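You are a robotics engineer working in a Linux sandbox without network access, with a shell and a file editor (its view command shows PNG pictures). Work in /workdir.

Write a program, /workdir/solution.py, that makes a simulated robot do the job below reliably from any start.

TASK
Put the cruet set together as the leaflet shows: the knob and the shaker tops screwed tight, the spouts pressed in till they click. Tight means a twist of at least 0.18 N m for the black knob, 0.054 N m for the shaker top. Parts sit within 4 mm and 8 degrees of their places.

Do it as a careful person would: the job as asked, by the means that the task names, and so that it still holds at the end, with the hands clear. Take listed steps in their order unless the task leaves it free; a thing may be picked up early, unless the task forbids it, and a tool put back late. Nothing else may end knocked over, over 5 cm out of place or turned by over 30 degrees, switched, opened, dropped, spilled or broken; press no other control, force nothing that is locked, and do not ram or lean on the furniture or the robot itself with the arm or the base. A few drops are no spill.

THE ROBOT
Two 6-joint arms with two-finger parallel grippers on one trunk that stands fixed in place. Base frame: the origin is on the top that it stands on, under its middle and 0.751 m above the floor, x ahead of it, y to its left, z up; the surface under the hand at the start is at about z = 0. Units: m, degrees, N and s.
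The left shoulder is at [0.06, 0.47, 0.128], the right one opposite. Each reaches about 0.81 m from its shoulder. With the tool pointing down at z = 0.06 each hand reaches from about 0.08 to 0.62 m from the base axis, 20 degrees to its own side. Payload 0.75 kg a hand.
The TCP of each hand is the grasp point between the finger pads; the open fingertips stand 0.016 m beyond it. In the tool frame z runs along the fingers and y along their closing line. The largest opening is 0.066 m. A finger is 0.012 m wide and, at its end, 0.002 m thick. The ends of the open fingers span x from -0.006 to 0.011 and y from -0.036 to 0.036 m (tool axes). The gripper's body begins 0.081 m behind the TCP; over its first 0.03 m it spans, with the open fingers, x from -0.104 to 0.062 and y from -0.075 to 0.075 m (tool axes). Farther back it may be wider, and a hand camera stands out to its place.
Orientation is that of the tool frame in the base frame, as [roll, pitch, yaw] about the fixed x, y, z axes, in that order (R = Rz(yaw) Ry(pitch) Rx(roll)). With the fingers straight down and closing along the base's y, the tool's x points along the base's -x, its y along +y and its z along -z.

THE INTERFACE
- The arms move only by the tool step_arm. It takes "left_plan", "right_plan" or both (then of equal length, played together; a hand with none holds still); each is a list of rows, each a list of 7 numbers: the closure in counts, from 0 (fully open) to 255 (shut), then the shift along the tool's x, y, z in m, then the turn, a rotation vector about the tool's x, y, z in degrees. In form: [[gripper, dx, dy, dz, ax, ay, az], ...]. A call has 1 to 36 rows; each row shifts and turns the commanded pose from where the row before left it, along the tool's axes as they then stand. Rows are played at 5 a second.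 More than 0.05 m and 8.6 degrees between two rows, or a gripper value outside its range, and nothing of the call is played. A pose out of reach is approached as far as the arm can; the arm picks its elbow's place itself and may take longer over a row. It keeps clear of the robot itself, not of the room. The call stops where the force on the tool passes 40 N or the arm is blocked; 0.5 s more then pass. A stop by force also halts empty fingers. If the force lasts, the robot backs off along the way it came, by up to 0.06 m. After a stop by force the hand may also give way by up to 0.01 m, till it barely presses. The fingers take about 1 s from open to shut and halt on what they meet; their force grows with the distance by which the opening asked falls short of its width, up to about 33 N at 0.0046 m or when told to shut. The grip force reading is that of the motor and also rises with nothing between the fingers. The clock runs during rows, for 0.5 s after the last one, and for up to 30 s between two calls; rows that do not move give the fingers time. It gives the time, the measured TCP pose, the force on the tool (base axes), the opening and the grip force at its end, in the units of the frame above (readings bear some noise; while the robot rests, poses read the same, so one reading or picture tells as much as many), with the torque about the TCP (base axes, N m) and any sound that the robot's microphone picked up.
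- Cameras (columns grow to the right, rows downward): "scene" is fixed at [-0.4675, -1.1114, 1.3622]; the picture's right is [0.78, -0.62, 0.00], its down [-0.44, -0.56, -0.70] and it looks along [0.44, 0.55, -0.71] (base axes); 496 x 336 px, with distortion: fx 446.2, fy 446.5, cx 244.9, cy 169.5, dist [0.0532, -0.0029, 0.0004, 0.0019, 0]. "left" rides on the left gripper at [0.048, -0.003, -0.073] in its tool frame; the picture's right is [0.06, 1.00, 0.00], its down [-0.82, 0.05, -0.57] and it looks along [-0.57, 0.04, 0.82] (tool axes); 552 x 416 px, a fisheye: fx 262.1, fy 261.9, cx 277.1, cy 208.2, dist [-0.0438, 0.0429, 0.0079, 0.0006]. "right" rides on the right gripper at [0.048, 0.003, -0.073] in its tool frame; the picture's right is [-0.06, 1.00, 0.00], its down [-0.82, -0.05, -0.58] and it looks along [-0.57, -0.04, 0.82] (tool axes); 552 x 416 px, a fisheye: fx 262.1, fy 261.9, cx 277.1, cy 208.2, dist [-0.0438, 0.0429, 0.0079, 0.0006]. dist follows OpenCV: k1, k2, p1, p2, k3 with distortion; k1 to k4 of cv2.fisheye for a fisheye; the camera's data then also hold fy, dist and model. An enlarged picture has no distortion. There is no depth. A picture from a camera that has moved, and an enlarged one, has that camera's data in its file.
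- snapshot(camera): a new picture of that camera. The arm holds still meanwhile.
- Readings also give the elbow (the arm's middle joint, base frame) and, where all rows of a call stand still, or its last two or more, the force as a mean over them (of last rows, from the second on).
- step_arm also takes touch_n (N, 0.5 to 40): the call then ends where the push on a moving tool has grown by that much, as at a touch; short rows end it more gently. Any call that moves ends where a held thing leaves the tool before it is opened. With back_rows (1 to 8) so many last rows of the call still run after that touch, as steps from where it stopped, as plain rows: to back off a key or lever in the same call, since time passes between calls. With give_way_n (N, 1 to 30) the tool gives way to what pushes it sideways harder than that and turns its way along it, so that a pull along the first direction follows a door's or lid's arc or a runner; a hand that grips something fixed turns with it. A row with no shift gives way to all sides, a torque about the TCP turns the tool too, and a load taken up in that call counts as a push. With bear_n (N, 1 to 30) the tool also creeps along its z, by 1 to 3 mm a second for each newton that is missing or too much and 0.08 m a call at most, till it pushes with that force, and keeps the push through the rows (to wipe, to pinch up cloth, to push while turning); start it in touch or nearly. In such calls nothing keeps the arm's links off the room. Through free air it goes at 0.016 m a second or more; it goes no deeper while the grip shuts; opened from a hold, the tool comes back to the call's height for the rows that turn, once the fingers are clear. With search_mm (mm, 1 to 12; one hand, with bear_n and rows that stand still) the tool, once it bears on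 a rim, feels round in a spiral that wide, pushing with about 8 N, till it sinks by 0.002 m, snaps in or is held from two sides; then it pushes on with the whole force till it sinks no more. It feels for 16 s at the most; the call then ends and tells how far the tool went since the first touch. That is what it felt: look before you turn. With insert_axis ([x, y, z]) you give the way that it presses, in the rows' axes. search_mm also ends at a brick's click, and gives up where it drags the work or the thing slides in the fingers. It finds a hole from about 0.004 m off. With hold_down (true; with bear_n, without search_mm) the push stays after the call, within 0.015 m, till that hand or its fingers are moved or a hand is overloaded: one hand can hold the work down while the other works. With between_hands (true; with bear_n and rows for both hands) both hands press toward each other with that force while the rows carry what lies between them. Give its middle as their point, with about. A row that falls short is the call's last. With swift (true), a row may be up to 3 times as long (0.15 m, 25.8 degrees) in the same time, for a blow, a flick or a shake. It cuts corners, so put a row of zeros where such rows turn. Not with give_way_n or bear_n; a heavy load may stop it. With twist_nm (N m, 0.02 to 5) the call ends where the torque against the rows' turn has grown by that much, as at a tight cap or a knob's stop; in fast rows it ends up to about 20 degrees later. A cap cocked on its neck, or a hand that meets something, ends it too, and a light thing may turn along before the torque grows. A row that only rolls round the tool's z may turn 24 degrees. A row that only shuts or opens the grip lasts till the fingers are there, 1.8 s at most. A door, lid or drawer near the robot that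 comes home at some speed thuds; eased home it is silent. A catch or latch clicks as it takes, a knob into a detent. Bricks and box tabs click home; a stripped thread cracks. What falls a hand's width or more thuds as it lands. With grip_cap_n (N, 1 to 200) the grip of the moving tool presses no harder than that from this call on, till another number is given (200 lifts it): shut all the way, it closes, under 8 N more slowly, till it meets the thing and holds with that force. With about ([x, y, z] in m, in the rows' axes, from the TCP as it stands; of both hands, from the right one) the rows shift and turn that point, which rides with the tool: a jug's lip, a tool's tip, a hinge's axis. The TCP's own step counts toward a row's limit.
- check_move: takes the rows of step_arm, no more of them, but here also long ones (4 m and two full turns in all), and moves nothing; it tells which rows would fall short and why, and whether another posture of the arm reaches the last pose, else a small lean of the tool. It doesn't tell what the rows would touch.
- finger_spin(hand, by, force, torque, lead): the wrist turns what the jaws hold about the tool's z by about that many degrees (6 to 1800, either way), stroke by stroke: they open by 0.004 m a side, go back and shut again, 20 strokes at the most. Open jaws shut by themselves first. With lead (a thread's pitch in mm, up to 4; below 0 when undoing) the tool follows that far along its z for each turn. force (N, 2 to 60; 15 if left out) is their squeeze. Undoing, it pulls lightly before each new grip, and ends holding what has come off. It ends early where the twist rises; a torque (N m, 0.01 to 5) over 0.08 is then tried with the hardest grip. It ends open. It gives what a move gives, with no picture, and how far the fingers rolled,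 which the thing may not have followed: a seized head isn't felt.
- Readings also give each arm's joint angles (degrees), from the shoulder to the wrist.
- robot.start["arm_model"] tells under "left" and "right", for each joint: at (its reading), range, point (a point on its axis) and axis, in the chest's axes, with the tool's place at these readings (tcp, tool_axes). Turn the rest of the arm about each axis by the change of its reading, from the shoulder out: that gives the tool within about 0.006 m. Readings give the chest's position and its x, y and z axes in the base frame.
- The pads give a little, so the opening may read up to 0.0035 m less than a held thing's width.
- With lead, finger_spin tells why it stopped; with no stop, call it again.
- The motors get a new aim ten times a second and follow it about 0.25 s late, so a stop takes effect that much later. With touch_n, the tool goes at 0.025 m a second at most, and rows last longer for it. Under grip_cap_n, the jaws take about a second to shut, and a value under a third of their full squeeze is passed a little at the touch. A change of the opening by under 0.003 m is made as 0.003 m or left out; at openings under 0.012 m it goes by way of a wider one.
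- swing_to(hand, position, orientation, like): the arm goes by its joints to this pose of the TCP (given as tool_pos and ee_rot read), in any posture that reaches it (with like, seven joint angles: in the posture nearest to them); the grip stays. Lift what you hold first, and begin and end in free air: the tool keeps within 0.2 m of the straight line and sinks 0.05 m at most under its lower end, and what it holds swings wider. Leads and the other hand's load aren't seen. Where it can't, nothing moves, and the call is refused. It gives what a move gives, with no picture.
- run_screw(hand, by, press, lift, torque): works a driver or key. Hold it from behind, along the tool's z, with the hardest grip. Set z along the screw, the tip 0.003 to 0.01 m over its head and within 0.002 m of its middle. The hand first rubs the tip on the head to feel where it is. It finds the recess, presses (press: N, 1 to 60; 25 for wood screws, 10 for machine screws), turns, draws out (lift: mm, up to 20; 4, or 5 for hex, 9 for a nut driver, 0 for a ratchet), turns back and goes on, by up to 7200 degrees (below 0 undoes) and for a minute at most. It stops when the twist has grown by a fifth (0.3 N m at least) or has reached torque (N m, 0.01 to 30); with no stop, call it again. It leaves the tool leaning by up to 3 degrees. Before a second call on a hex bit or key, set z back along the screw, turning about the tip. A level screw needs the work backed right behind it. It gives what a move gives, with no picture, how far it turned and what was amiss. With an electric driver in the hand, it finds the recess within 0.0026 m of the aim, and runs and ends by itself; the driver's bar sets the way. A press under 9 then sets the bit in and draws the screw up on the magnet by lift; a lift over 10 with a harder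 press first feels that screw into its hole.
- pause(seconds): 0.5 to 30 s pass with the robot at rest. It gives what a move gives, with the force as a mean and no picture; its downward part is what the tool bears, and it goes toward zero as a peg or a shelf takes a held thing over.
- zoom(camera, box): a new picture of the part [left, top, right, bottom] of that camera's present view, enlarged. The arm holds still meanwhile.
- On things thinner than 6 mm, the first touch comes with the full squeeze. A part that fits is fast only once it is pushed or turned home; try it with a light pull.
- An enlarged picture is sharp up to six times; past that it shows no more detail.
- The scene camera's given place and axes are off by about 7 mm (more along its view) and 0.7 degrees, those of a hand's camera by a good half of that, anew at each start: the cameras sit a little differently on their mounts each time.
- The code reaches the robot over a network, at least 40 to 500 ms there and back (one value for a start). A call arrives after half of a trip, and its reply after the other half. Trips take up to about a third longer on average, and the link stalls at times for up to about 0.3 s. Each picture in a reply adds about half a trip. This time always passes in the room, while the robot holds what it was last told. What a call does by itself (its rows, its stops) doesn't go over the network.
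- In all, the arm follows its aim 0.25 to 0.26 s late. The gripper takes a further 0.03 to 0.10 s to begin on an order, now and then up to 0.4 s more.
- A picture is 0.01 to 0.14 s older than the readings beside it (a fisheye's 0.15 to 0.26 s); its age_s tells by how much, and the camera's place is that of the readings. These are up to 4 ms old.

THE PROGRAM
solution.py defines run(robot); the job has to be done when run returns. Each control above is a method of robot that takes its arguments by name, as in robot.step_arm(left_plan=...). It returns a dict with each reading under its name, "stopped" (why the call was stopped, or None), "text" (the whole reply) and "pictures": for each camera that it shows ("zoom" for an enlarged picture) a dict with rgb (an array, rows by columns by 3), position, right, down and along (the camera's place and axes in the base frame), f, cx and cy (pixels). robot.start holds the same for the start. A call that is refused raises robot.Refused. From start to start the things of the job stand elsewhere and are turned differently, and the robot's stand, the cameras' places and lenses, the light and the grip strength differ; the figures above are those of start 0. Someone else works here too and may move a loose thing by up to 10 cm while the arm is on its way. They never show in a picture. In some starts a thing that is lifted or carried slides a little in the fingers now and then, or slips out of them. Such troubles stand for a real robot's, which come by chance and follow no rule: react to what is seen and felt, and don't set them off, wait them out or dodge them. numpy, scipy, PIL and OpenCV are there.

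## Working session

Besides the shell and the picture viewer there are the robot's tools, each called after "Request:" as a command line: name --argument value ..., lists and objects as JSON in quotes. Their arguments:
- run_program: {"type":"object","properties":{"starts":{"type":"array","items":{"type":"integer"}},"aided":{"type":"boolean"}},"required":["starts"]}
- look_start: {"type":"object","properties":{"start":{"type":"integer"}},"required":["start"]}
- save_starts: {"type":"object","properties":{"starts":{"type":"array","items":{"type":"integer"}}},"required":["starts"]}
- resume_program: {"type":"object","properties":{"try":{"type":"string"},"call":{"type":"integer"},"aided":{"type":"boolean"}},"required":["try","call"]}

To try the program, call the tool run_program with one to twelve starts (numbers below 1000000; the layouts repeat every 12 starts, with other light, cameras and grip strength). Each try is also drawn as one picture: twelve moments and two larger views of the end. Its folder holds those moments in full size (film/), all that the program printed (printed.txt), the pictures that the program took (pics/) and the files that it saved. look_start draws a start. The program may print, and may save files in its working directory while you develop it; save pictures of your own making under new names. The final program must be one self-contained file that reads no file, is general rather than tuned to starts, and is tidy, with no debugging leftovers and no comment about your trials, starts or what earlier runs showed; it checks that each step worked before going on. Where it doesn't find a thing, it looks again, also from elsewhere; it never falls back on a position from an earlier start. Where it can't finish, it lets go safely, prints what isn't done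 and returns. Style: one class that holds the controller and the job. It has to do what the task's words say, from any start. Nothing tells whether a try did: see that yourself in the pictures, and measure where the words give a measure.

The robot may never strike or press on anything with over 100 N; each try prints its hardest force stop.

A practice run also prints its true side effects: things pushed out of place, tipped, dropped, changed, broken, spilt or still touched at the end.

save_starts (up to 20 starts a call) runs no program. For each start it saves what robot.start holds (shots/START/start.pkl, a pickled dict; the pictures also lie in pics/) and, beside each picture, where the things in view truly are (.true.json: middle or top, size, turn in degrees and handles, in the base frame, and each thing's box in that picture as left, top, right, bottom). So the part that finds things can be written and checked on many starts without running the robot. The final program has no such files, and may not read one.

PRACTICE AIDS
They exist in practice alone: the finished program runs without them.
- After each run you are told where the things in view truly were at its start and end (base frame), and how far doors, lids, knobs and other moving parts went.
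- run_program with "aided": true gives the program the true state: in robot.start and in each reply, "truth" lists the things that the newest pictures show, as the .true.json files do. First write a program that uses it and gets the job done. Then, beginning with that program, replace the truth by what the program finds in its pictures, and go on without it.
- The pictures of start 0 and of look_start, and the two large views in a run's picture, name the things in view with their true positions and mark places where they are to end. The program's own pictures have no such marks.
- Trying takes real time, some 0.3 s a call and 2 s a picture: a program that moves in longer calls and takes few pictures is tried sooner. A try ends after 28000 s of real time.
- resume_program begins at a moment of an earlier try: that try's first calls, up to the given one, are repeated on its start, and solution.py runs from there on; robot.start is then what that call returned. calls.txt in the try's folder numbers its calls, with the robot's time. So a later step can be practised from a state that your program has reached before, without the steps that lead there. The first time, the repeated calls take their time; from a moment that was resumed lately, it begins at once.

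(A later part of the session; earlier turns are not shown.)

```bash
cd /workdir && cat src/f_handle.py
```

```text
    # ------------------------------------------------------------------ looking closely

    def nearest_first(self, point):
        return sorted(self.arms, key=lambda arm: norm(point - arm.shoulder))

    def close_view(self, centre, radius, solids, worth):
        """An enlarged picture of a place from the direction of most worth, in a list that is empty if there is none."""
        points = centre + 0.5 * min(radius, 0.03) * np.vstack([heading(np.arange(5) * 0.4 * np.pi), UP])
        for arm in self.nearest_first(centre):
            if not arm.held and self.go_and_see(arm, points, worth, solids, 0.12 + radius):
                return [self.zoom(arm, centre, radius)]
        return []

    @staticmethod
    def from_a_new_side(views, centre, rise):
        """The worth of lines of sight: best at the given rise and square to those of the pictures so far."""
        sides = [unit((view.centre - centre)[:2]) for view in views]
        return lambda sights: -6 * (sights[:, 2] - rise) ** 2 - 2 * sum(dot(unit(sights[:, :2]), side) ** 2 for side in sides)

    def set_on_ground(self, thing):
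        """Make a thing's pose agree with its resting on what lies under it."""
        if thing.frame[2, 2] > np.cos(4 * DEG):
            self.shift_thing(thing, np.zeros(3), turn_onto(thing.frame[:, 2], UP), middle_of(thing))
        if thing.shape.turned:
            gap = distance_to(self.scenery([thing.name]), thing.position + thing.shape.hull @ thing.frame.T, 0.02).min()
            thing.position = thing.position - UP * gap * (abs(gap) < 0.004)

    @staticmethod
    def shift_thing(thing, shift, rotation, pivot):
        thing.position, thing.frame = pivot + shift + rotation @ (thing.position - pivot), rotation @ thing.frame

    def turn_over(self, thing):
        self.shift_thing(thing, np.zeros(3), turn(np.pi * thing.frame[:, 0]), middle_of(thing))

    def inspect(self, thing):
        """Look at a thing from two sides or more and note exactly how it lies; tells whether it is there."""
        shape, centre, solids, views = thing.shape, middle_of(thing), self.scenery([thing.name]), []
        frames = LOOSE_ATTITUDES if shape.turned else turn_about(2, np.arange(-12, 13, 2) * DEG) @ thing.frame
        radius, reversible = shape.reach + 0.012, shape.name in ("stem", "collar")
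        for _ in range(2):
            views += self.close_view(centre, radius, solids, self.from_a_new_side(views, centre, 0.6))
        fit = self.fit_near(shape, centre, views, solids, frames, 0.011)
        if fit is None or fit.merit < 0.2 and fit.support < 0.5:
            return False
        if not self.convinces(fit) or shape.turned and not reversible and (fit.lead < 12 or fit.support < 0.62):
            end = unit(fit.frame[:, 2] * np.sign(fit.frame[2, 2] + 0.5) + 0.7 * UP)
            views += self.close_view(middle_of(fit), radius, solids, lambda sights: 4 * sights @ end)
            fit = self.fit_near(shape, middle_of(fit), views, solids, frames, 0.008)
        if fit is None or not self.convinces(fit):
            return False
        thing.position, thing.frame = fit.position, fit.frame
        if reversible and thing.frame[2, 2] < 0:
            self.turn_over(thing)
        if shape.turned:
            thing.frame = frame_along(thing.frame[:, 2])
        self.set_on_ground(thing)
        return True

    def locate(self, name):
        """A loose thing with its present pose; it is searched for if it is not where it was."""
        thing, arms = self.things.get(name), self.arms
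        if thing and not any(self.inspect(thing) for _ in range(1 if thing.shape.turned else 2)):
            arms = self.nearest_first(self.things.pop(name).position)
        self.search_for([name], arms)
        if name not in self.things:
            raise Setback("the %s is nowhere to be seen" % name)
        return self.things[name]

    def locate_set(self):
        """Measure again where the stand is; all that is on it counts as one thing meanwhile."""
        parts = {name: self.things.pop(name) for name in ["stand"] + self.fitted}
        base = parts.get("rack", parts["stand"])
        origin, attitude = base.position, base.frame
        solids = np.vstack([self.solids_of(part) for part in parts.values()])
        solids = placed_solids(solids, -origin @ attitude, attitude.T)
        SHAPES["set"] = finish_shape(Record(**{**vars(base.shape), "name": "set", "solids": solids}))
        self.things["set"] = Record(name="set", shape=SHAPES["set"], position=origin, frame=attitude)
        try:
            found = self.locate("set")
        finally:
            self.things.pop("set", None)
            self.things.update(parts)
        shift, twist = (found.position - origin) * [1, 1, 0], turn_vector(found.frame @ attitude.T) * UP
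        trust = 0.4 if norm(shift) < 0.004 and norm(twist) < 1.2 * DEG else 1
        for part in parts.values():
            self.shift_thing(part, trust * shift, turn(trust * twist), origin)

    # ------------------------------------------------------------------ picking up and setting down

    def steer(self, arm, position, frame, tolerance, step=0.008, point=np.zeros(3)):
        """Move straight to a pose in free air, and correct until a point of the tool is where it should be."""
        for _ in range(4):
            self.move_straight(arm, position, frame, step)
            origin, attitude = self.pose(arm)
            if norm((origin + attitude @ point - position - frame @ point) * [1, 1, 0.6]) < tolerance:
                return

    @staticmethod
    def grasp_pose(thing, grasp, back=0.0):
        frame = thing.frame @ grasp.frame
        return thing.position + thing.frame @ grasp.position - back * frame[:, 2], frame

    def look_again(self, arm, thing, prior, span):
        """Correct a thing's pose by one enlarged picture from the hand that is at it."""
        view = self.zoom(arm, middle_of(thing), thing.shape.reach + 0.01)
        view.slack = scatter(0.35)
        seen = self.refine(thing, [view], self.scenery([thing.name]), 1.5 * MM, prior, span)
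        if seen.support < 0.45:
            raise Setback("the %s is not where it was" % thing.name)
        thing.position, thing.frame = seen.position, seen.frame
        if holder := self.holder_of(thing):
            self.hold(holder, thing)

    def reach_for(self, thing, grasp, back, prior):
        """Bring the open fingers round a thing, from some way back."""
        arm = grasp.arm
        self.travel(arm, inverse(arm, *self.grasp_pose(thing, grasp, back))[0])
        self.set_opening(arm, grasp.width + 2 * grasp.play)
        self.look_again(arm, thing, prior, 0.007)
        self.steer(arm, *self.grasp_pose(thing, grasp, 0.7 * grasp.retreat), 1.5 * MM)
        self.steer(arm, *self.grasp_pose(thing, grasp), 1.6 * MM)

    def grip(self, thing, grasp, force):
        """Shut the fingers; that centres the thing between them."""
        arm = grasp.arm
        arm.grasp = grasp
        self.set_opening(arm, 0, grip_cap_n=force)
        if not -4.5 * MM < arm.opening - grasp.width < 2.5 * MM or arm.opening < 2 * MM:
            raise Setback("the %s was not gripped properly" % thing.name)
        position, frame = self.pose(arm)
        contact, across = thing.position + grasp.height * thing.frame[:, 2], frame[:, 1]
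        axis = thing.frame[:, 2] - across * (thing.frame[:, 2] @ across)
        self.shift_thing(thing, across * ((position - contact) @ across), turn_onto(thing.frame[:, 2], axis), contact)
        self.hold(arm, thing)

    def pick(self, thing, grasp):
        """Take a thing and lift it clear."""
        arm = grasp.arm
        self.reach_for(thing, grasp, grasp.retreat, belief((2.5, 2.5, 1), 0.7))
        self.grip(thing, grasp, GRIP_FORCE if thing.shape.turned else HARD_GRIP)
        self.lift_out(arm, 0.025)
        self.check_grip(arm)

    def lift_out(self, arm, least):
        """Raise the held thing straight up, by so much at least and right out of its seat if it is in there."""
        thing = arm.held.thing
        if thing.name in STEPS and STEPS[thing.name].carrier in ("stand", *self.fitted):
            seat = self.seat_of(thing.name)
            if norm((thing.position - seat.position)[:2]) < 0.012:
                least = max(least, seat.depth + 2 * HOVER - self.height_over(arm, seat))
        if least > 0:
            self.move_straight(arm, self.pose(arm)[0] + least * UP, step=0.007, free=False)

    def hand_over(self, giver, seconds):
        """Pass the held thing to the other hand, which takes it with one of the given grasps; tells whether one fits."""
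        thing = giver.held.thing
        plan = self.plan_handover(thing, self.present_grasp(giver), seconds)
        if plan is None:
            return False
        self.travel(giver, plan.posture, step=0.026)
        self.check_grip(giver)
        self.reach_for(thing, plan.grasp, plan.grasp.retreat + STANDOFF, belief(2.5, 0.7))
        self.grip(thing, plan.grasp, GRIP_FORCE)
        self.release(giver, STANDOFF)
        self.rest(giver)
        self.check_grip(giver.other)
        return True

    def room_round(self, thing, rooms=(AMPLE, NARROW, TIGHT)):
        """The first of the rooms with which a thing can be gripped, or None."""
        return next((room for room in rooms if any(self.rank_grasps(arm, thing, room=room) for arm in self.arms)), None)

    def first_grasp(self, thing, goal=None, rise=0.0):
        """The best grasp that serves for taking a thing to a goal, else one from which the other hand can take it over."""
        def best(*purpose):
            grasps = [grasp for arm in self.arms for grasp in self.rank_grasps(arm, thing, *purpose, room=room)[:8]]
            return sorted(grasps, key=lambda grasp: -grasp.merit)

        room = self.room_round(thing)
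        if not room:
            raise Setback("there is no way to grip the %s" % thing.name)
        choices = best(goal, rise)[:1]
        if goal and thing.shape.turned and not (choices and choices[0].merit > 0.6):
            firsts = best()
            seconds = {arm.name: self.rank_grasps(arm.other, thing, goal, rise, room=None)[:24] for arm in self.arms}
            for first in firsts:
                if self.plan_handover(thing, first, seconds[first.arm.name]):
                    return first
        return (choices or best())[0]

    def loose_things(self, apart_from):
        return [self.things[name] for name in self.to_do() if name in self.things and self.things[name] is not apart_from]

    def in_the_way(self, thing):
        """The loose things that lean on a large one, or the fewest neighbours without which a thing could be gripped."""
        others = sorted(self.loose_things(thing), key=lambda other: -self.overlap(other, self.solids_of(thing)) + 0.1 * norm(
            middle_of(other) - middle_of(thing)))
        if not thing.shape.turned and (leaning := [other for other in others if self.overlap(other, self.solids_of(thing)) > -0.002]):
            return leaning
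        for group in [()] + [(other,) for other in others[:4]] + list(itertools.combinations(others[:3], 2)):
            for other in group:
                del self.things[other.name]
            room = self.room_round(thing, (NARROW,))
            self.things.update({other.name: other for other in group})
            if room:
                return group
        return ()

    def set_aside(self, things):
        """Move those of the things that can be gripped to free places; tells whether there were any."""
        things = [thing for thing in things if thing.shape.turned and self.room_round(thing)]
        for thing in things:
            thing = self.locate(thing.name)
            self.pick(thing, self.first_grasp(thing))
            self.park(self.holder_of(thing))
        return bool(things)

    def fetch(self, thing, goal, rise):
        """Get a thing into a hand that can lower it to a goal, passing it between the hands if need be; returns that arm."""
        if not self.holder_of(thing):
            self.pick(thing, self.first_grasp(thing, goal, rise))
        for _ in range(4):
            arm = self.holder_of(thing)
            if self.plan_release(arm, goal, rise) is not None:
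                return arm
            if not (thing.shape.turned and (self.hand_over(arm, self.rank_grasps(arm.other, thing, goal, rise, room=None)[:24])
                                            or self.hand_over(arm, self.rank_grasps(arm.other, thing, room=None)[:60]))):
                break
        self.park(self.holder_of(thing))
        raise Setback("the %s cannot be put in place as it was held" % thing.name)

    @staticmethod
    def has_load(arm):
        return arm.held and arm.opening > max(arm.grasp.width - 5 * MM, 2 * MM)

    def spin_seen(self, thing, view, solids):
        """The attitude of a thing that may have turned about its own axis between the fingers."""
        angles = np.arange(-100, 101, 2) * DEG
        frames = thing.frame @ turn_about(2, angles)
        votes = [self.edge_votes(Record(shape=thing.shape, position=thing.position, frame=frame), view, solids, 0.004)[0].max()
                 for frame in frames]
        return frames[np.argmax((np.array(votes) + 1) * (1 + 0.2 * np.exp(-abs(angles) / (15 * DEG))))]

    def slid_fits(self, thing, view, solids, tool):
        """Fits of a held thing at the poses to which it may have slid or swivelled between the pads."""
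        frames, middle = turn(np.outer(np.arange(-36, 37, 3) * DEG, tool[:, 1])) @ thing.frame, middle_of(thing)
        for along in np.linspace(-1, 1, 7) * min(0.6 * thing.shape.reach, 0.027):
            for guess in self.search(thing.shape, middle + along * thing.frame[:, 2], [view], frames, 0.01, solids, (-1, 1), 2):
                guess.position -= tool[:, 1] * ((middle_of(guess) - middle) @ tool[:, 1])
                yield self.refine(guess, [view], solids, 2 * MM, belief((5, 0.6, 5), (0.6, 5, 0.6), tool), 0.003)

    def check_grip(self, arm):
        """See whether the held thing is still in the fingers, and how it sits there."""
        thing, tool = arm.held.thing, self.pose(arm)[1]
        view = self.zoom(arm, middle_of(thing), thing.shape.reach + 0.016)
        if not self.has_load(arm):
            raise Setback("the %s has slipped out of the fingers" % thing.name)
        view.slack, solids = scatter(0.35), self.scenery([thing.name])
        if not thing.shape.turned:
            thing.frame = self.spin_seen(thing, view, solids)
        fit = self.refine(thing, [view], solids, 1.5 * MM, belief((1.5, 0.6, 1.5), (0.6, 1.5, 1.5), tool), 0.004)
        if fit.support < (0.7 if thing.shape.turned else 0.55):
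            slid = max(self.slid_fits(thing, view, solids, tool), key=lambda slid: slid.tally[0] @ [1, -0.45, 0])
            fit = slid if slid.support > max(fit.support + 0.06, 0.55) else fit
        if fit.support < 0.3 and thing.shape.turned:
            raise Setback("the %s does not sit well in the fingers" % thing.name)
        thing.position, thing.frame = fit.position, fit.frame
        self.hold(arm, thing)

    @staticmethod
    def tool_for(arm, position, frame):
        """The TCP pose that puts the held thing at a pose."""
        attitude = frame @ arm.held.frame.T
        return position - attitude @ arm.held.position, attitude

    def release(self, arm, standoff=0.0):
        """Let go, and back the fingers away from the thing."""
        arm.held = None
        self.set_opening(arm, arm.grasp.width + 2 * RELEASE_PLAY)
        position, frame = self.pose(arm)
        self.move_straight(arm, position - (arm.grasp.retreat + standoff) * frame[:, 2], frame, 0.008)

    def carry(self, arm, position, frame):
        """Bring the held thing to a pose, the last part of the way from above; it may shift in the fingers meanwhile."""
        for _ in range(3):
            tool, attitude = self.tool_for(arm, position, frame)
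            above, slack = inverse(arm, tool + np.array([[0.018], [0.009], [0]]) * UP, np.array([attitude] * 3))
            if slack.max() < -3 * DEG:
                raise Setback("the %s is out of reach of its place as it is held" % arm.held.thing.name)
            goal = above[np.argmax(slack > min(0, slack.max() - DEG))]
            self.travel(arm, goal, 0.02, 0.026 if arm.held.thing.shape.turned else 0.018)
            self.check_grip(arm)
            if norm(turn_vector(self.tool_for(arm, position, frame)[1] @ attitude.T)) < 6 * DEG:
                break
        self.move_straight(arm, *self.tool_for(arm, position, frame), 0.008)

    def set_down(self, arm, position, frame):
        thing = arm.held.thing
        self.carry(arm, position + 0.012 * UP, frame)
        self.move_straight(arm, *self.tool_for(arm, position - MM * UP, frame), 0.003, free=False)
        self.release(arm)
        thing.position, thing.frame = np.r_[thing.position[:2], position[2]], turn_onto(thing.frame[:, 2], frame[:, 2]) @ thing.frame

    def park(self, arm):
        """Set the held thing down on a free patch of a board, upright if the grasp allows."""
        thing, shape = arm.held.thing, arm.held.thing.shape
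        solids = self.scenery([thing.name])
        spots = np.vstack([self.things[name].position + self.random.uniform((-0.1, -0.085, 0.01), (0.1, 0.085, 0.01), (60, 3))
                           @ self.things[name].frame.T for name in BOARDS])
        room = distance_to(solids[solids[:, 2] > 0.008], spots + 0.01 * UP, 0.1) - 0.15 * norm(spots - arm.shoulder)
        for lying, spot in itertools.product((False, True)[:1 + shape.turned], spots[np.argsort(-room)[:12]]):
            frame = frame_along(heading(self.random.uniform(0, 2 * np.pi))) if lying else turn_about(2, self.random.uniform(0, 2 * np.pi))
            position = spot - frame @ shape.middle * [1, 1, 0] - UP * (shape.hull @ frame[2]).min()
            frame = self.plan_release(arm, Record(position=position, frame=frame), 0.02)
            if frame is not None and self.overlap(Record(shape=shape, position=position + 0.006 * UP, frame=frame), solids) < -0.004:
                return self.set_down(arm, position, frame)
        self.put_down_here(arm)

    def put_down_here(self, arm):
        """Lower the held thing straight down until it or the hand is about to touch, and let go."""
        position, frame = self.pose(arm)
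        path, slack = inverse(arm, position - np.arange(0, position[2], 0.003)[:, None] * UP, frame)
        clear = (self.clearance(arm, path, self.moving_balls(arm), self.obstacles(arm)) > 0) & (slack > -3 * DEG)
        self.follow(arm, path[:np.argmin(np.r_[clear, False]) + 1], free=False)
        self.release(arm)

    # ------------------------------------------------------------------ putting parts in place

    def register(self, views, thing):
        """Correct pictures from one camera pose so that a thing lies in them where it is believed to be."""
        views[0].slack = scatter(2.2)
        fit = self.refine(thing, views[:1], self.scenery([thing.name]), 1.2 * MM, belief(0.01, 0.01))
        if fit.support < 0.3 or fit.tally[0, 1] < 8:
            return []
        for view in views:
            view.centre, view.slack = view.centre - fit.shifts[0][0], fit.shifts[0][1] + scatter(0.1)
        return views

    def sight_in(self, arm, seat):
        """Measure where the held part hangs against its seat, from two sides."""
        part, views = arm.held.thing, []
        mouth = seat.position + seat.depth * seat.frame[:, 2]
        if part.name == "rack":
            mouth = mouth + RACK_PLATE * UP
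        points = np.vstack([mouth + 0.012 * heading(np.arange(6) * np.pi / 3) + height * UP for height in (-0.004, 0.022)])
        solids = self.scenery([part.name, seat.carrier.name])
        for camera in [arm] * part.shape.turned + [arm.other] * 3:
            worth = self.from_a_new_side(views, mouth, 0.3 * part.shape.turned)
            if camera is not arm and not self.go_and_see(camera, points, worth, solids, 0.2):
                break
            pictures = [self.zoom(camera, mouth + 0.005 * UP, 0.036)]
            if part.shape.reach > 0.03 and camera is not arm:
                pictures.append(self.zoom(camera, middle_of(part), part.shape.reach + 0.008))
            views += self.register(pictures, seat.carrier)
            if views:
                fit = self.refine(part, views, self.scenery([part.name]), 1.2 * MM, belief(3, 1.2), 0.006)
                lever = np.hstack([np.eye(3), skew(middle_of(fit) - mouth)])[:2]
                if fit.support > 0.35 and np.linalg.eigvalsh(lever @ fit.spread @ lever.T).max() < (0.65 * MM) ** 2 and camera is not arm:
                    self.shift_thing(part, np.zeros(3), fit.frame @ part.frame.T, self.pose(arm)[0])
                    self.hold(arm, part)
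                    seat.position = seat.position + part.position - fit.position
                    return
        raise Setback("the %s cannot be seen over its place" % part.name)

    def line_up(self, arm, name):
        """Bring the held part exactly over its seat; returns the seat, turned as the part is."""
        seat = self.seat_of(name)
        seat.frame = self.plan_release(arm, seat, seat.depth + HOVER)
        rise = seat.depth + (HOVER if arm.held.thing.shape.turned else 3 * HOVER)
        self.carry(arm, seat.position + rise * UP, seat.frame)
        self.sight_in(arm, seat)
        self.steer(arm, *self.tool_for(arm, seat.position + (seat.depth + 0.004) * UP, seat.frame), MM, point=arm.held.position)
        return seat

    def height_over(self, arm, seat):
        return (arm.held.thing.position - seat.position) @ seat.frame[:, 2]

    def lower(self, arm, seat, height, step):
        """Lower the held part to a height over its seat; returns by how much it falls short."""
        self.move_straight(arm, *self.tool_for(arm, seat.position + height * seat.frame[:, 2], seat.frame), step, free=False)
        return self.height_over(arm, seat) - height

    def circle(self, arm, seat, height, radius):
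        """Rub the held part once round a small circle while aiming at a height over its seat.

        Low down, where its legs may stand on the tray's rim, the rack is turned to and fro instead.
        """
        position, frame = self.tool_for(arm, seat.position + height * seat.frame[:, 2], seat.frame)
        around = np.vstack([heading(self.random.uniform(0, 2 * np.pi) + np.arange(10) * np.pi / 4), np.zeros(3)]) * radius
        wobble = arm.held.thing.name == "rack" and height < 0.012
        spins = turn_about(2, around[:, 0] / MM * 2 * DEG * wobble)
        positions = seat.position + spins @ (position - seat.position) + around * (0.2 if wobble else 1)
        self.follow(arm, inverse(arm, positions, spins @ frame)[0], free=False)
        return self.height_over(arm, seat) - height

    def feed(self, arm, seat, goal, enough=0.0):
        """Lower the held part to a height over its seat in short steps, and rub it round where it catches above enough."""
        part = arm.held.thing
        while (height := self.height_over(arm, seat)) > goal + 2 * MM:
            stride = 0.009 if height > seat.depth - 0.02 else 0.014
            caught = self.lower(arm, seat, max(height - stride, goal - 2.5 * MM), 0.004) > 2.2 * MM
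            height = self.height_over(arm, seat)
            for radius, deeper in RUBS:
                if caught and height > goal + 2 * MM:
                    self.circle(arm, seat, height - deeper, radius)
                    caught = self.height_over(arm, seat) > max(height - 2.2 * MM, goal + 2 * MM)
            if caught and self.height_over(arm, seat) > max(goal + 2 * MM, enough):
                raise Setback("the %s does not go into its place" % part.name)
            if caught:
                return
            if height < seat.depth - 2 * MM:
                offset = part.position - seat.position
                seat.position += 0.5 * (offset - seat.frame[:, 2] * (offset @ seat.frame[:, 2]))

    def press_in(self, part, seat):
        """Push a part down ever harder till it is home, clicks or cannot be pushed harder; tells whether it clicked."""
        if (arm := self.holder_of(part)) and part.shape.name == "spout" and arm.grasp.height < NOZZLE_FOOT:
            self.release(arm)
            self.see_in_seat(part)
        if not self.holder_of(part):
            grasp = self.first_grasp(part)
            self.reach_for(part, grasp, grasp.retreat, belief(2, 1))
            self.grip(part, grasp, GRIP_FORCE)
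        arm, push, clicked, spare = self.holder_of(part), 6, False, 3
        self.set_opening(arm, 0, grip_cap_n=HARD_GRIP)
        arm.held.engaged = True
        position, frame = self.pose(arm)
        while push < 40 and spare and not clicked and self.reply[arm.name + "_ft_force"][2] < 33:
            position[2] = self.pose(arm)[0][2]
            self.follow(arm, [inverse(arm, position, frame)[0]], free=False, push=push)
            clicked = "snap" in str(self.reply.get("heard"))
            if self.pose(arm)[0][2] > position[2] - 4 * MM:
                push += 3
            spare -= part.shape.name != "spout" and self.height_over(arm, seat) < 2 * MM
        self.follow(arm, [self.joints(arm)], free=False)
        if self.height_over(arm, seat) > STARTED[part.shape.name]:
            raise Setback("the %s cannot be pressed in" % part.name)
        return clicked
```

```bash
cd /workdir && cat src/a_head.py src/e_grasp.py src/g_screw.py src/d_survey.py
```

```text
"""Assemble the cruet set with two soft arms and their hand cameras."""
import itertools
from types import SimpleNamespace as Record

import cv2
import numpy as np
from scipy import ndimage
from scipy.sparse import coo_matrix
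from scipy.sparse.csgraph import connected_components
from scipy.spatial.distance import cdist
from scipy.spatial.transform import Rotation

MM = 1e-3
DEG = np.pi / 180
EX, EY, UP = np.eye(3)
HANDS = ("left", "right")

# Arm geometry. Joint angles are kept in the right arm's sign convention.
SIDE = {"left": 1.0, "right": -1.0}
JOINT_SIGNS = {"left": np.array([-1.0, 1, 1, -1, 1, -1]), "right": np.ones(6)}
NOMINAL = {hand: Record(shoulder=np.array([0.06, 0.47 * SIDE[hand], 0.1279]), tilt=np.eye(3)) for hand in HANDS}
UPPER_ARM = np.array([0.05955, 0.0, 0.3])
FOREARM = 0.3
HAND_LENGTH = 0.1997
JOINT_LOW = np.array([-150, -95, 27, -140, 14, -166]) * DEG
JOINT_HIGH = np.array([150, 66, 168, 140, 120, 166]) * DEG
FULL_OPENING = 0.066
FINGERTIP = 0.016
PAD_CENTRE = 0.003
CAMERA_PLACE = {"left": np.array([48.41, -2.72, -74.25]) * MM, "right": np.array([47.67, 2.52, -72.42]) * MM}
CAMERA_TURN = {"left": np.array([-28.08, -26.42, 83.62]) * DEG, "right": np.array([-26.9, -28.51, 90.19]) * DEG}

# Usual size of an arm's errors: joint offsets, shift and turn of its camera, shift and tilt of its base.
ERROR_SIZES = np.r_[np.array([1.0, 0.5, 0.5, 2.5, 1.8, 2.5]) * DEG, np.array([6, 3, 6]) * MM, [0.23 * DEG] * 3,
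                    np.array([3, 1.5, 2]) * MM, np.array([0.15, 0.6]) * DEG]

# Servo model: stiffness (N m/rad), dry friction (as an angle) and its growth with load.
STIFFNESS = np.array([43.0, 265.0, 238.0, 50.0, 150.0, 10.4])
FRICTION = np.array([0.19, 0.32, 0.35, 0.19, 0.21, 0.17]) * DEG
LOAD_FRICTION = np.array([0.0, 0.32, 0.08, 0.0, 0.0, 0.0])
LINK_MASSES = (0.79, 0.32, 0.52)
PUSH_RATE = 2.5

# Survey poses: TCP x, y, z, then the tool's heading and lean in degrees.
SURVEY = {
    "left": [(0.21, 0.03, 0.26, 50, -20), (0.15, 0.16, 0.24, 70, -20), (0.40, 0.28, 0.20, 10, 25),
             (0.27, 0.42, 0.23, -30, -25), (0.44, 0.11, 0.21, -120, 40), (0.17, 0.15, 0.26, -140, -25),
             (0.33, 0.16, 0.22, -160, -20), (0.26, 0.36, 0.21, -120, -20), (0.28, 0.38, 0.20, -90, -5)],
    "right": [(0.17, -0.17, 0.26, 10, -25), (0.15, -0.28, 0.21, 10, 35), (0.39, -0.32, 0.21, -140, -15),
              (0.23, -0.43, 0.25, -20, -25), (0.20, -0.42, 0.27, 10, -10), (0.33, -0.20, 0.23, 70, 50),
              (0.37, -0.19, 0.18, -170, -25), (0.35, -0.09, 0.25, 130, -25), (0.35, -0.49, 0.24, 40, -25)],
}
# Poses that show the table beside the robot and beyond the boards, where a thing may have rolled to.
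OUTSKIRTS = {hand: [(x, y * side, z, yaw * side, lean) for x, y, z, yaw, lean in (
    (0.14, 0.22, 0.22, 175, -5), (0.12, 0.17, 0.24, 140, 0), (0.04, 0.25, 0.24, -150, -10), (-0.06, 0.25, 0.24, -90, -25),
    (-0.08, 0.27, 0.24, -20, -25), (0.44, 0.46, 0.21, 20, -5), (0.3, 0.45, 0.22, 80, -15), (0.5, 0.45, 0.21, -60, -15))]
    for hand, side in SIDE.items()}
# The parts of the table that are searched: lowest and highest x, and the greatest y to either side.
WORK_AREA, WHOLE_TABLE = (0.04, 0.56, 0.58), (-0.25, 0.68, 0.62)


def unit(v):
    v = np.asarray(v, float)
    return v / np.maximum(np.linalg.norm(v, axis=-1, keepdims=True), 1e-12)


def norm(v):
    return np.sqrt(np.einsum("...i,...i->...", v, v))


def dot(a, b):
    return np.einsum("...i,...i->...", a, b)


def angle_between(a, b):
    return np.arccos(np.clip(dot(unit(a), unit(b)), -1, 1))


def turn(vector):
    """Rotation matrices of rotation vectors."""
    vector = np.asarray(vector, float)
    return Rotation.from_rotvec(vector.reshape(-1, 3)).as_matrix().reshape(vector.shape + (3,))


def turn_vector(matrix):
    return Rotation.from_matrix(matrix.reshape(-1, 3, 3)).as_rotvec().reshape(matrix.shape[:-1])


def turn_about(axis, angle):
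    """Rotation matrices about coordinate axis 0, 1 or 2."""
    cos, sin = np.cos(angle), np.sin(angle)
    matrix = np.zeros(np.shape(angle) + (3, 3))
    i, j = (axis + 1) % 3, (axis + 2) % 3
    matrix[..., axis, axis] = 1
    matrix[..., i, i] = matrix[..., j, j] = cos
    matrix[..., j, i], matrix[..., i, j] = sin, -sin
    return matrix


def turn_onto(a, b):
    """The shortest rotation that takes direction a to direction b."""
    axis = np.cross(a, b)
    if norm(axis) < 1e-9:
        axis = frame_along(a)[:, 0]
    return turn(unit(axis) * angle_between(a, b))


def frame_along(axis):
    """A frame whose z is the given axis and whose x is level."""
    axis = unit(axis)
    x = unit(np.cross(UP, axis) + 1e-6 * EX)
    y = unit(np.cross(axis, x))
    return np.stack([np.cross(y, axis), y, axis], -1)


def apply(matrix, vector):
    return np.einsum("...ij,...j->...i", matrix, vector)


def skew(v):
    return np.cross(np.eye(3), v[..., None, :])


def heading(angle):
    return np.stack([np.cos(angle), np.sin(angle), np.zeros_like(angle)], -1)


def tool_frame(yaw, lean):
    """A tool that leans from straight down toward a heading, with its camera underneath."""
    return turn_about(2, yaw) @ turn_about(1, -lean) @ np.diag([-1.0, 1.0, -1.0])


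def arm_frames(arm, q):
    """TCP position and frame, joint axes and a point on each axis."""
    q = np.asarray(q, float)
    waist = arm.tilt @ turn_about(2, q[..., 0])
    upper = waist @ turn_about(1, q[..., 1])
    fore = upper @ turn_about(1, q[..., 2])
    rolled = fore @ turn_about(2, q[..., 3])
    pitched = rolled @ turn_about(1, q[..., 4])
    tool = pitched @ turn_about(2, q[..., 5])
    elbow = arm.shoulder + upper @ UPPER_ARM
    wrist = elbow + FOREARM * fore[..., 2]
    shoulder = np.broadcast_to(arm.shoulder, elbow.shape)
    axes = [waist[..., 2], waist[..., 1], waist[..., 1], fore[..., 2], rolled[..., 1], tool[..., 2]]
    points = [shoulder, shoulder, elbow, wrist, wrist, wrist]
    return wrist + HAND_LENGTH * tool[..., 2], tool, np.stack(axes, -2), np.stack(points, -2)


def forward(arm, q):
    return arm_frames(arm, q)[:2]


def jacobian(arm, q, point):
    _, _, axes, points = arm_frames(arm, q)
    return np.vstack([np.cross(axes, point - points).T, axes.T])


def inverse(arm, position, frame):
    """Joint angles for TCP poses, and how far they stay inside the joint limits."""
    wrist = (position - HAND_LENGTH * frame[..., 2] - arm.shoulder) @ arm.tilt
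    upper, bend = norm(UPPER_ARM), np.arctan2(UPPER_ARM[0], UPPER_ARM[2])
    cos = np.clip((dot(wrist, wrist) - upper ** 2 - FOREARM ** 2) / (2 * upper * FOREARM), -1, 1)
    elbow = np.arccos(cos)
    waist = np.arctan2(wrist[..., 1], wrist[..., 0])
    shoulder = (np.arctan2(norm(wrist[..., :2]), wrist[..., 2]) - bend
                - np.arctan2(FOREARM * np.sin(elbow), upper + FOREARM * cos))
    fore = arm.tilt @ turn_about(2, waist) @ turn_about(1, shoulder + elbow + bend)
    rest = np.swapaxes(fore, -1, -2) @ frame
    q = np.stack([waist, shoulder, elbow + bend, np.arctan2(rest[..., 1, 2], rest[..., 0, 2]),
                  np.arccos(np.clip(rest[..., 2, 2], -1, 1)),
                  np.arctan2(rest[..., 2, 1], -rest[..., 2, 0])], -1)
    return q, np.minimum(q - JOINT_LOW, JOINT_HIGH - q).min(-1)


def project(view, points):
    """Pixels at which base-frame points appear."""
    local = (points - view.centre) @ view.frame
    if view.dist is None:
        scale = 1 / np.maximum(local[..., 2], 1e-6)
    else:
        radius = norm(local[..., :2]) + 1e-12
        angle = np.arctan2(radius, local[..., 2])
        scale = angle * np.polyval(view.dist, angle ** 2) / radius
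    return local[..., :2] * scale[..., None] * view.focal + view.middle


def bearings(view, pixels):
    """Unit rays through pixels, in the camera's frame."""
    flat = (np.asarray(pixels, float) - view.middle) / view.focal
    if view.dist is None:
        return unit(np.concatenate([flat, np.ones_like(flat[..., :1])], -1))
    radius = norm(flat) + 1e-12
    angles = np.linspace(0, 1.6, 400)
    angle = np.interp(radius, angles * np.polyval(view.dist, angles ** 2), angles)
    return np.concatenate([flat * (np.sin(angle) / radius)[..., None], np.cos(angle)[..., None]], -1)

    # ------------------------------------------------------------------ planning grasps

    def seat_of(self, name):
        """Where a part belongs, by what is known of its carrier now."""
        step = STEPS[name]
        carrier, frame = self.things[step.carrier], self.things["stand"].frame
        mouth = carrier.position + carrier.frame @ (step.place + step.depth * UP)
        return Record(position=mouth - step.depth * frame[:, 2], frame=frame, depth=step.depth, carrier=carrier)

    def ease(self, arm, positions, frames, openings, shifts, solids, spare):
        """How well a hand can take poses and make the shifts from them: 1 at best, -inf without so much room to spare."""
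        poses = positions + shifts
        q, slack = inverse(arm, poses, np.broadcast_to(frames, poses.shape + (3,)))
        slack = np.where((np.ptp(q, axis=0).max(-1) < 80 * DEG) & (frames[..., 2, 2] < 0.05), slack.min(0), -1)
        gap, openings = np.full(slack.shape, -1.0), np.broadcast_to(openings, slack.shape)
        for opening in np.unique(openings):
            tried = (slack > max(spare, 0) / MM * DEG) & (openings == opening)
            gap[tried] = 0.008
            for postures in q:
                if tried.any():
                    gap[tried] = np.minimum(gap[tried], self.clearance(arm, postures[tried], hand_balls(opening), solids, 0.008))
                    tried &= gap > spare
        return np.where(gap > spare, 1 - (1 - gap / 0.008) ** 2 - 0.5 * np.exp(-abs(slack) / (8 * DEG)), -np.inf)

    def work_solids(self, name):
        """What a hand has to keep clear of while it handles a thing; it may come a little closer to the ground."""
        solids = self.scenery([name])
        solids[(solids[:, 2] < 0.006) & (solids[:, 12] > 0.1), 2] -= MM
        return solids

    def ease_at(self, arm, thing, goal, rise, grasps, yaws, play, spare=1.5 * MM):
        """The ease of each grasp, turned by each yaw round the thing's axis, with the thing at a goal."""
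        spins = goal.frame @ turn_about(2, yaws)
        positions = goal.position + np.einsum("yij,gj->gyi", spins, [grasp.position for grasp in grasps])
        frames = spins @ np.array([grasp.frame for grasp in grasps])[:, None]
        back = -frames[..., 2] * np.array([grasp.retreat for grasp in grasps])[:, None, None]
        shifts = np.array([0 * back, back / 2, back, 0 * back + rise / 2 * UP, 0 * back + rise * UP])
        openings = np.minimum([[grasp.width + 2 * play] for grasp in grasps], FULL_OPENING)
        return self.ease(arm, positions, frames, openings, shifts, self.work_solids(thing.name), spare), positions, frames

    def rank_grasps(self, arm, thing, goal=None, rise=0.0, room=AMPLE):
        """Grasps with which an arm can lower a thing to a goal and, given the room, take it where it is; the best first."""
        grasps, yaws = grasp_options(thing.shape), np.arange(24) * 15 * DEG
        merit = np.zeros((len(grasps), len(yaws)))
        if room:
            merit, _, frames = self.ease_at(arm, thing, thing, 0.025, grasps, yaws, *room)
            merit -= 1.2 * abs(frames[..., 2, 1])
            possible = np.flatnonzero(np.isfinite(merit).any(1))
            grasps, merit = [grasps[k] for k in possible], merit[possible]
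        if goal and grasps:
            there = self.ease_at(arm, thing, goal, rise, grasps, yaws, RELEASE_PLAY)[0]
            merit += there.max(1, keepdims=True) if thing.shape.turned else there
        for grasp, row in zip(grasps, merit):
            liking = min(grasp.touch / 0.012, 1) - (grasp.lean / 100) ** 2 - 6 * abs(grasp.height - thing.shape.middle[2])
            liking -= 0.03 * max(NOZZLE_FOOT / MM + 10 - grasp.height / MM, 0) * (thing.shape.name == "spout" and grasp.height < NOZZLE_FOOT)
            grasp.arm, grasp.play, grasp.merit = arm, (room or AMPLE)[0], row.max() + liking + self.whim()
        ranked = [spun(grasp, yaws[row.argmax()]) for grasp, row in zip(grasps, merit) if np.isfinite(grasp.merit)]
        return sorted(ranked, key=lambda grasp: -grasp.merit)

    @staticmethod
    def present_grasp(arm):
        """The grasp as the held thing really sits in it."""
        return Record(**{**vars(arm.grasp), "position": -arm.held.position @ arm.held.frame, "frame": arm.held.frame.T})

    def plan_handover(self, thing, first, seconds):
        """A grasp for the other hand that fits beside the first one, and a pose in the air for passing the thing; or None."""
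        giver, pairs = swept_balls(first, RELEASE_PLAY), []
        for second in seconds:
            taker, yaws = swept_balls(second, PICK_PLAY), np.arange(12) * 30 * DEG + np.arctan2(*first.frame[1::-1, 1])
            gaps = [(cdist(giver[:, :3], taker[:, :3] @ spin.T) - giver[:, 3:] - taker[:, 3]).min()
                    for spin in turn_about(2, yaws - np.arctan2(*second.frame[1::-1, 1]))]
            pairs += [(second.merit + 100 * min(gap, 0.012), spun(second, yaw - np.arctan2(*second.frame[1::-1, 1])))
                      for gap, yaw in zip(gaps, yaws) if gap > 0.005]
        places = self.random.uniform((0.17, -0.2, 0.14), (0.42, 0.2, 0.33), (3000, 3))
        frames, solids = Rotation.random(3000, random_state=self.random).as_matrix(), self.scenery([thing.name])
        for _, second in sorted(pairs, key=lambda pair: -pair[0])[:12]:
            postures, merit = [], -2 * places[:, 2]
            for grasp in (first, second):
                tools = frames @ grasp.frame
                back = np.array([0, grasp.retreat + STANDOFF])[:, None, None] * tools[:, :, 2]
                q, slack = inverse(grasp.arm, places + frames @ grasp.position - back, np.array([tools] * 2))
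                merit = merit + np.where(slack.min(0) > 6 * DEG, np.minimum(slack.min(0), 25 * DEG), -np.inf)
                postures.append(q)
            for k in np.argsort(-merit)[:min(np.isfinite(merit).sum(), 30)]:
                links = [self.arm_solids(grasp.arm, q[0, k])[len(HAND_SOLIDS):] for grasp, q in zip((first, second), postures)]
                if all(self.clearance(grasp.arm, q[:, k], hand_balls(FULL_OPENING), np.vstack([solids, other])).min() > 0.025
                       for grasp, q, other in zip((first, second), postures, links[::-1])):
                    return Record(grasp=second, posture=postures[0][0, k])
        return None

    def plan_release(self, arm, goal, rise):
        """The attitude in which the held thing can best be lowered to a goal, or None."""
        held, grasp = arm.held, self.present_grasp(arm)
        yaws = np.arange(72 if held.thing.shape.turned else 1) * 5 * DEG
        ease, positions, frames = (part[0] for part in self.ease_at(arm, held.thing, goal, rise, [grasp], yaws, RELEASE_PLAY, 0))
        ease -= 0.08 * norm(inverse(arm, positions, frames)[0] - self.joints(arm))
        return goal.frame @ turn_about(2, yaws[ease.argmax()]) if np.isfinite(ease.max()) else None

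    # ------------------------------------------------------------------ screwing

    def stroke_room(self, part, grasp):
        """For a grasp turned clockwise in steps of 5 degrees: how far it can go on turning the part from there."""
        close = Record(**{**vars(grasp), "retreat": 0.002})
        ease, positions, frames = (row[0] for row in self.ease_at(grasp.arm, part, part, 0, [close], CLOCKWISE, RELEASE_PLAY))
        q = inverse(grasp.arm, positions, frames)[0]
        good = (np.minimum(ease, np.roll(ease, -1)) > 0.3) & (abs(np.roll(q, -1, 0) - q).max(1) < 25 * DEG)
        return np.array([np.argmin(np.r_[np.roll(good, -k), False]) for k in range(len(good))]) * 5 * DEG

    def plan_strokes(self, part):
        """The grasp, at the start of its stroke, that turns a part farthest."""
        plans = []
        for arm, grasp in itertools.product(self.arms, grasp_options(part.shape)):
            if grasp.lean in THREADS[part.shape.name].leans and grasp.touch >= 0.009 and grasp.height > 0.006:
                grasp.arm = arm
                entry = self.ease_at(arm, part, part, 0, [grasp], CLOCKWISE, PICK_PLAY)[0][0]
                room = self.stroke_room(part, grasp) * np.isfinite(entry)
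                grasp.stroke = room.max()
                grasp.merit = min(grasp.stroke, 300 * DEG) + 40 * min(grasp.touch, 0.012) + self.whim()
                plans += [spun(grasp, CLOCKWISE[room.argmax()])] * bool(grasp.stroke > 40 * DEG)
        if not plans:
            raise Setback("there is no room to turn the %s" % part.name)
        return max(plans, key=lambda grasp: grasp.merit)

    def begin_stroke(self, arm):
        position, frame = self.pose(arm)
        arm.held.engaged = True
        return Record(arm=arm, axis=arm.held.thing.position, position=position, frame=frame, angle=0.0)

    def end_stroke(self, stroke):
        """Let go of a turned part; the hand turns back first if it cannot leave from where it is."""
        try:
            self.release(stroke.arm)
        except Setback:
            self.swing(stroke, 0.0)
            self.release(stroke.arm)

    def swing(self, stroke, angle, push=0.0):
        """Take the hand round the stroke's upright axis to a clockwise angle; returns the twist that the wrist then exerts."""
        arm = stroke.arm
        spins = turn_about(2, -np.linspace(stroke.angle, angle, int(abs(angle - stroke.angle) / (8 * DEG)) + 2)[1:])
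        path = inverse(arm, stroke.axis + spins @ (stroke.position - stroke.axis), spins @ stroke.frame)[0]
        self.follow(arm, path, free=not arm.held, push=push)
        stroke.angle = angle
        return -np.dot(self.reply[arm.name + "_ft_torque"], self.pose(arm)[1][:, 2])

    def tighten(self, stroke, limit, thread, idle):
        """Turn in short steps while pressing down, so that what is below holds still; tells whether the twist is reached."""
        twists = [0.0] * thread.readings
        self.swing(stroke, stroke.angle, thread.push)
        while stroke.angle < limit - 4 * DEG:
            angle = min(stroke.angle + (22 if twists[-1] < 0.08 else 10) * DEG, limit)
            twists = twists[1:] + [self.swing(stroke, angle, thread.push) - idle]
            if np.mean(twists) >= thread.twist:
                return True
        return False

    def start_thread(self, arm, seat):
        """Set the held part on its thread and give it a first turn; returns the angle."""
        part = arm.held.thing
        start = THREADS[part.shape.name].start
        self.feed(arm, seat, start)
        self.circle(arm, seat, start - 2.5 * MM, MM)
        self.rest(arm.other)
        upright = Record(name=part.name, shape=part.shape, position=part.position, frame=seat.frame)
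        stroke, angle = self.begin_stroke(arm), self.stroke_room(upright, self.present_grasp(arm))[0] - 5 * DEG
        if angle > 10 * DEG:
            self.swing(stroke, angle, LIGHT_PUSH)
            self.swing(stroke, angle)
        turned = stroke.angle
        self.end_stroke(stroke)
        return turned

    def screw_tight(self, part, free_turn):
        """Turn a part that sits on its thread stroke by stroke until it is tight; it surely turns freely by the given angle."""
        thread, turned, idle = THREADS[part.shape.name], 0.0, [0.0]
        part.frame = np.eye(3)
        grasp = self.plan_strokes(part)
        arm = grasp.arm
        self.rest(arm.other)
        self.reach_for(part, grasp, grasp.retreat, belief(2, 0.2))
        while True:
            self.grip(part, grasp, HARD_GRIP)
            stroke, free = self.begin_stroke(arm), np.clip(free_turn - turned, 0, grasp.stroke)
            for angle in np.linspace(0, free, int(np.ceil(free / (90 * DEG))) + 1)[1:]:
                idle.append(self.swing(stroke, angle, LIGHT_PUSH))
            tight = free < grasp.stroke - 25 * DEG and self.tighten(stroke, grasp.stroke, thread, np.median(idle))
            turned += stroke.angle
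            self.swing(stroke, stroke.angle)
            if tight or turned > thread.full_turn + 700 * DEG:
                break
            arm.held, part.position, part.frame = None, np.r_[stroke.axis[:2], part.position[2]], np.eye(3)
            self.set_opening(arm, grasp.width + 2 * RELEASE_PLAY)
            self.swing(stroke, 0.0)
            self.look_again(arm, part, belief(1.5, 0.1), 0.004)
            self.steer(arm, *self.grasp_pose(part, grasp), 1.5 * MM)
        self.end_stroke(stroke)
        if not tight:
            raise Setback("the %s does not get tight" % part.name)

    def look_round(self, arm, poses, jitter):
        """Wide pictures of an arm's half of the table from all round."""
        views = []
        for pose in poses[arm.name]:
            *position, yaw, lean = pose + jitter * self.random.normal(0, (0.02, 0.02, 0.005, 12, 4))
            goal, slack = inverse(arm, np.array(position), tool_frame(yaw * DEG, lean * DEG))
            if slack > 0 and self.clearance(arm, goal, self.moving_balls(arm), self.obstacles(arm)) > 0.015:
                self.travel(arm, goal, 0.035)
                views.append(self.snapshot(arm))
        self.rest(arm, 0.035)
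        return views

    def missing(self, names=LARGE_THINGS + SMALL_THINGS):
        return [name for name in names if name not in self.things]

    def take_stock(self, names, views, area, sure):
        """Find things in pictures, group by group, each in what those before it leave unexplained; then look on the rack too."""
        refuted, grey = [], [name for name in SMALL_THINGS if "metal" in shape_of(name).tints]
        for group, known in ((LARGE_THINGS + ("set",), ()), (set(SMALL_THINGS) - set(grey), ("rack",)),
                             (SMALL_THINGS, ("rack",) + SMALL_THINGS), (SMALL_THINGS, SMALL_THINGS)):
            if wanted := [name for name in self.missing(names) if name in group]:
                self.find_things(wanted, self.table_grid(views, area, [name for name in known if name in self.things]), sure, refuted)
            self.unseen = self.blanket(names)

    def blanket(self, names):
        """What the arms keep out of while some things may be anywhere."""
        lost = self.missing(names)
        return UNSEEN[:bool(lost) + bool({"stand", "set"} & set(lost))]

    def survey(self):
        """Photograph the table from all round, calibrate both arms on the pictures and find what is there."""
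        for arm in self.arms:
            start = self.joints(arm)
            self.follow(arm, self.joint_path(arm, [start, self.shifted(arm, start, 0.06 * UP)], 0.03))
            self.lose_anchor(arm)
        self.rest(self.arms[1], 0.035)
        views = [view for arm in self.arms for view in self.look_round(arm, SURVEY, 0)]
        marks = self.calibrate(views)
        self.measure_light(views)
        self.fixtures, self.unseen = np.vstack([SURROUNDS, self.find_leaflet(marks, views)]), UNSEEN[:2]
        self.find_boards(self.table_grid(views))
        self.take_stock(self.missing(), views, WORK_AREA, SURE)
        self.search_for(self.missing(), self.arms[::-1])

    def forget_moved(self, views):
        """Strike off the loose things that new pictures no longer show where they were; returns them by name."""
        moved = {}
        for name in [name for name in SMALL_THINGS if name in self.things and name not in self.fitted]:
            thing, solids = self.things[name], self.scenery([name])
            best = self.best_views(views, middle_of(thing), solids, 4)
            if len(best) > 2 and norm(best[1].centre - thing.position) < 0.4 and not self.holder_of(thing):
                fit = self.refine(thing, best, solids, 2 * MM, belief(3, 5))
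                if self.judge(fit, best, solids) < 2 * DOUBTFUL and fit.support < 0.5:
                    moved[name] = self.things.pop(name)
        return moved

    def search_for(self, names, arms):
        """Look round with one arm after the other until the things are found; both keep high meanwhile.

        Other things that have left their places are searched for too, and stay obstacles there if they are not found.
        """
        views, moved = [], {}
        try:
            for (poses, area), arm in itertools.product(((SURVEY, WORK_AREA), (OUTSKIRTS, WHOLE_TABLE)), arms):
                if self.missing(names + list(moved)) and not arm.held:
                    self.withdraw(arm.other)
                    self.withdraw(arm)
                    self.unseen = self.blanket(names)
                    views += self.look_round(arm, poses, 1)
                    moved.update(self.forget_moved(views))
                    self.take_stock(list(dict.fromkeys(names + self.missing(self.to_do()))), views, area, 1.0)
        finally:
            self.things, self.unseen = {**moved, **self.things}, UNSEEN[:0]
```

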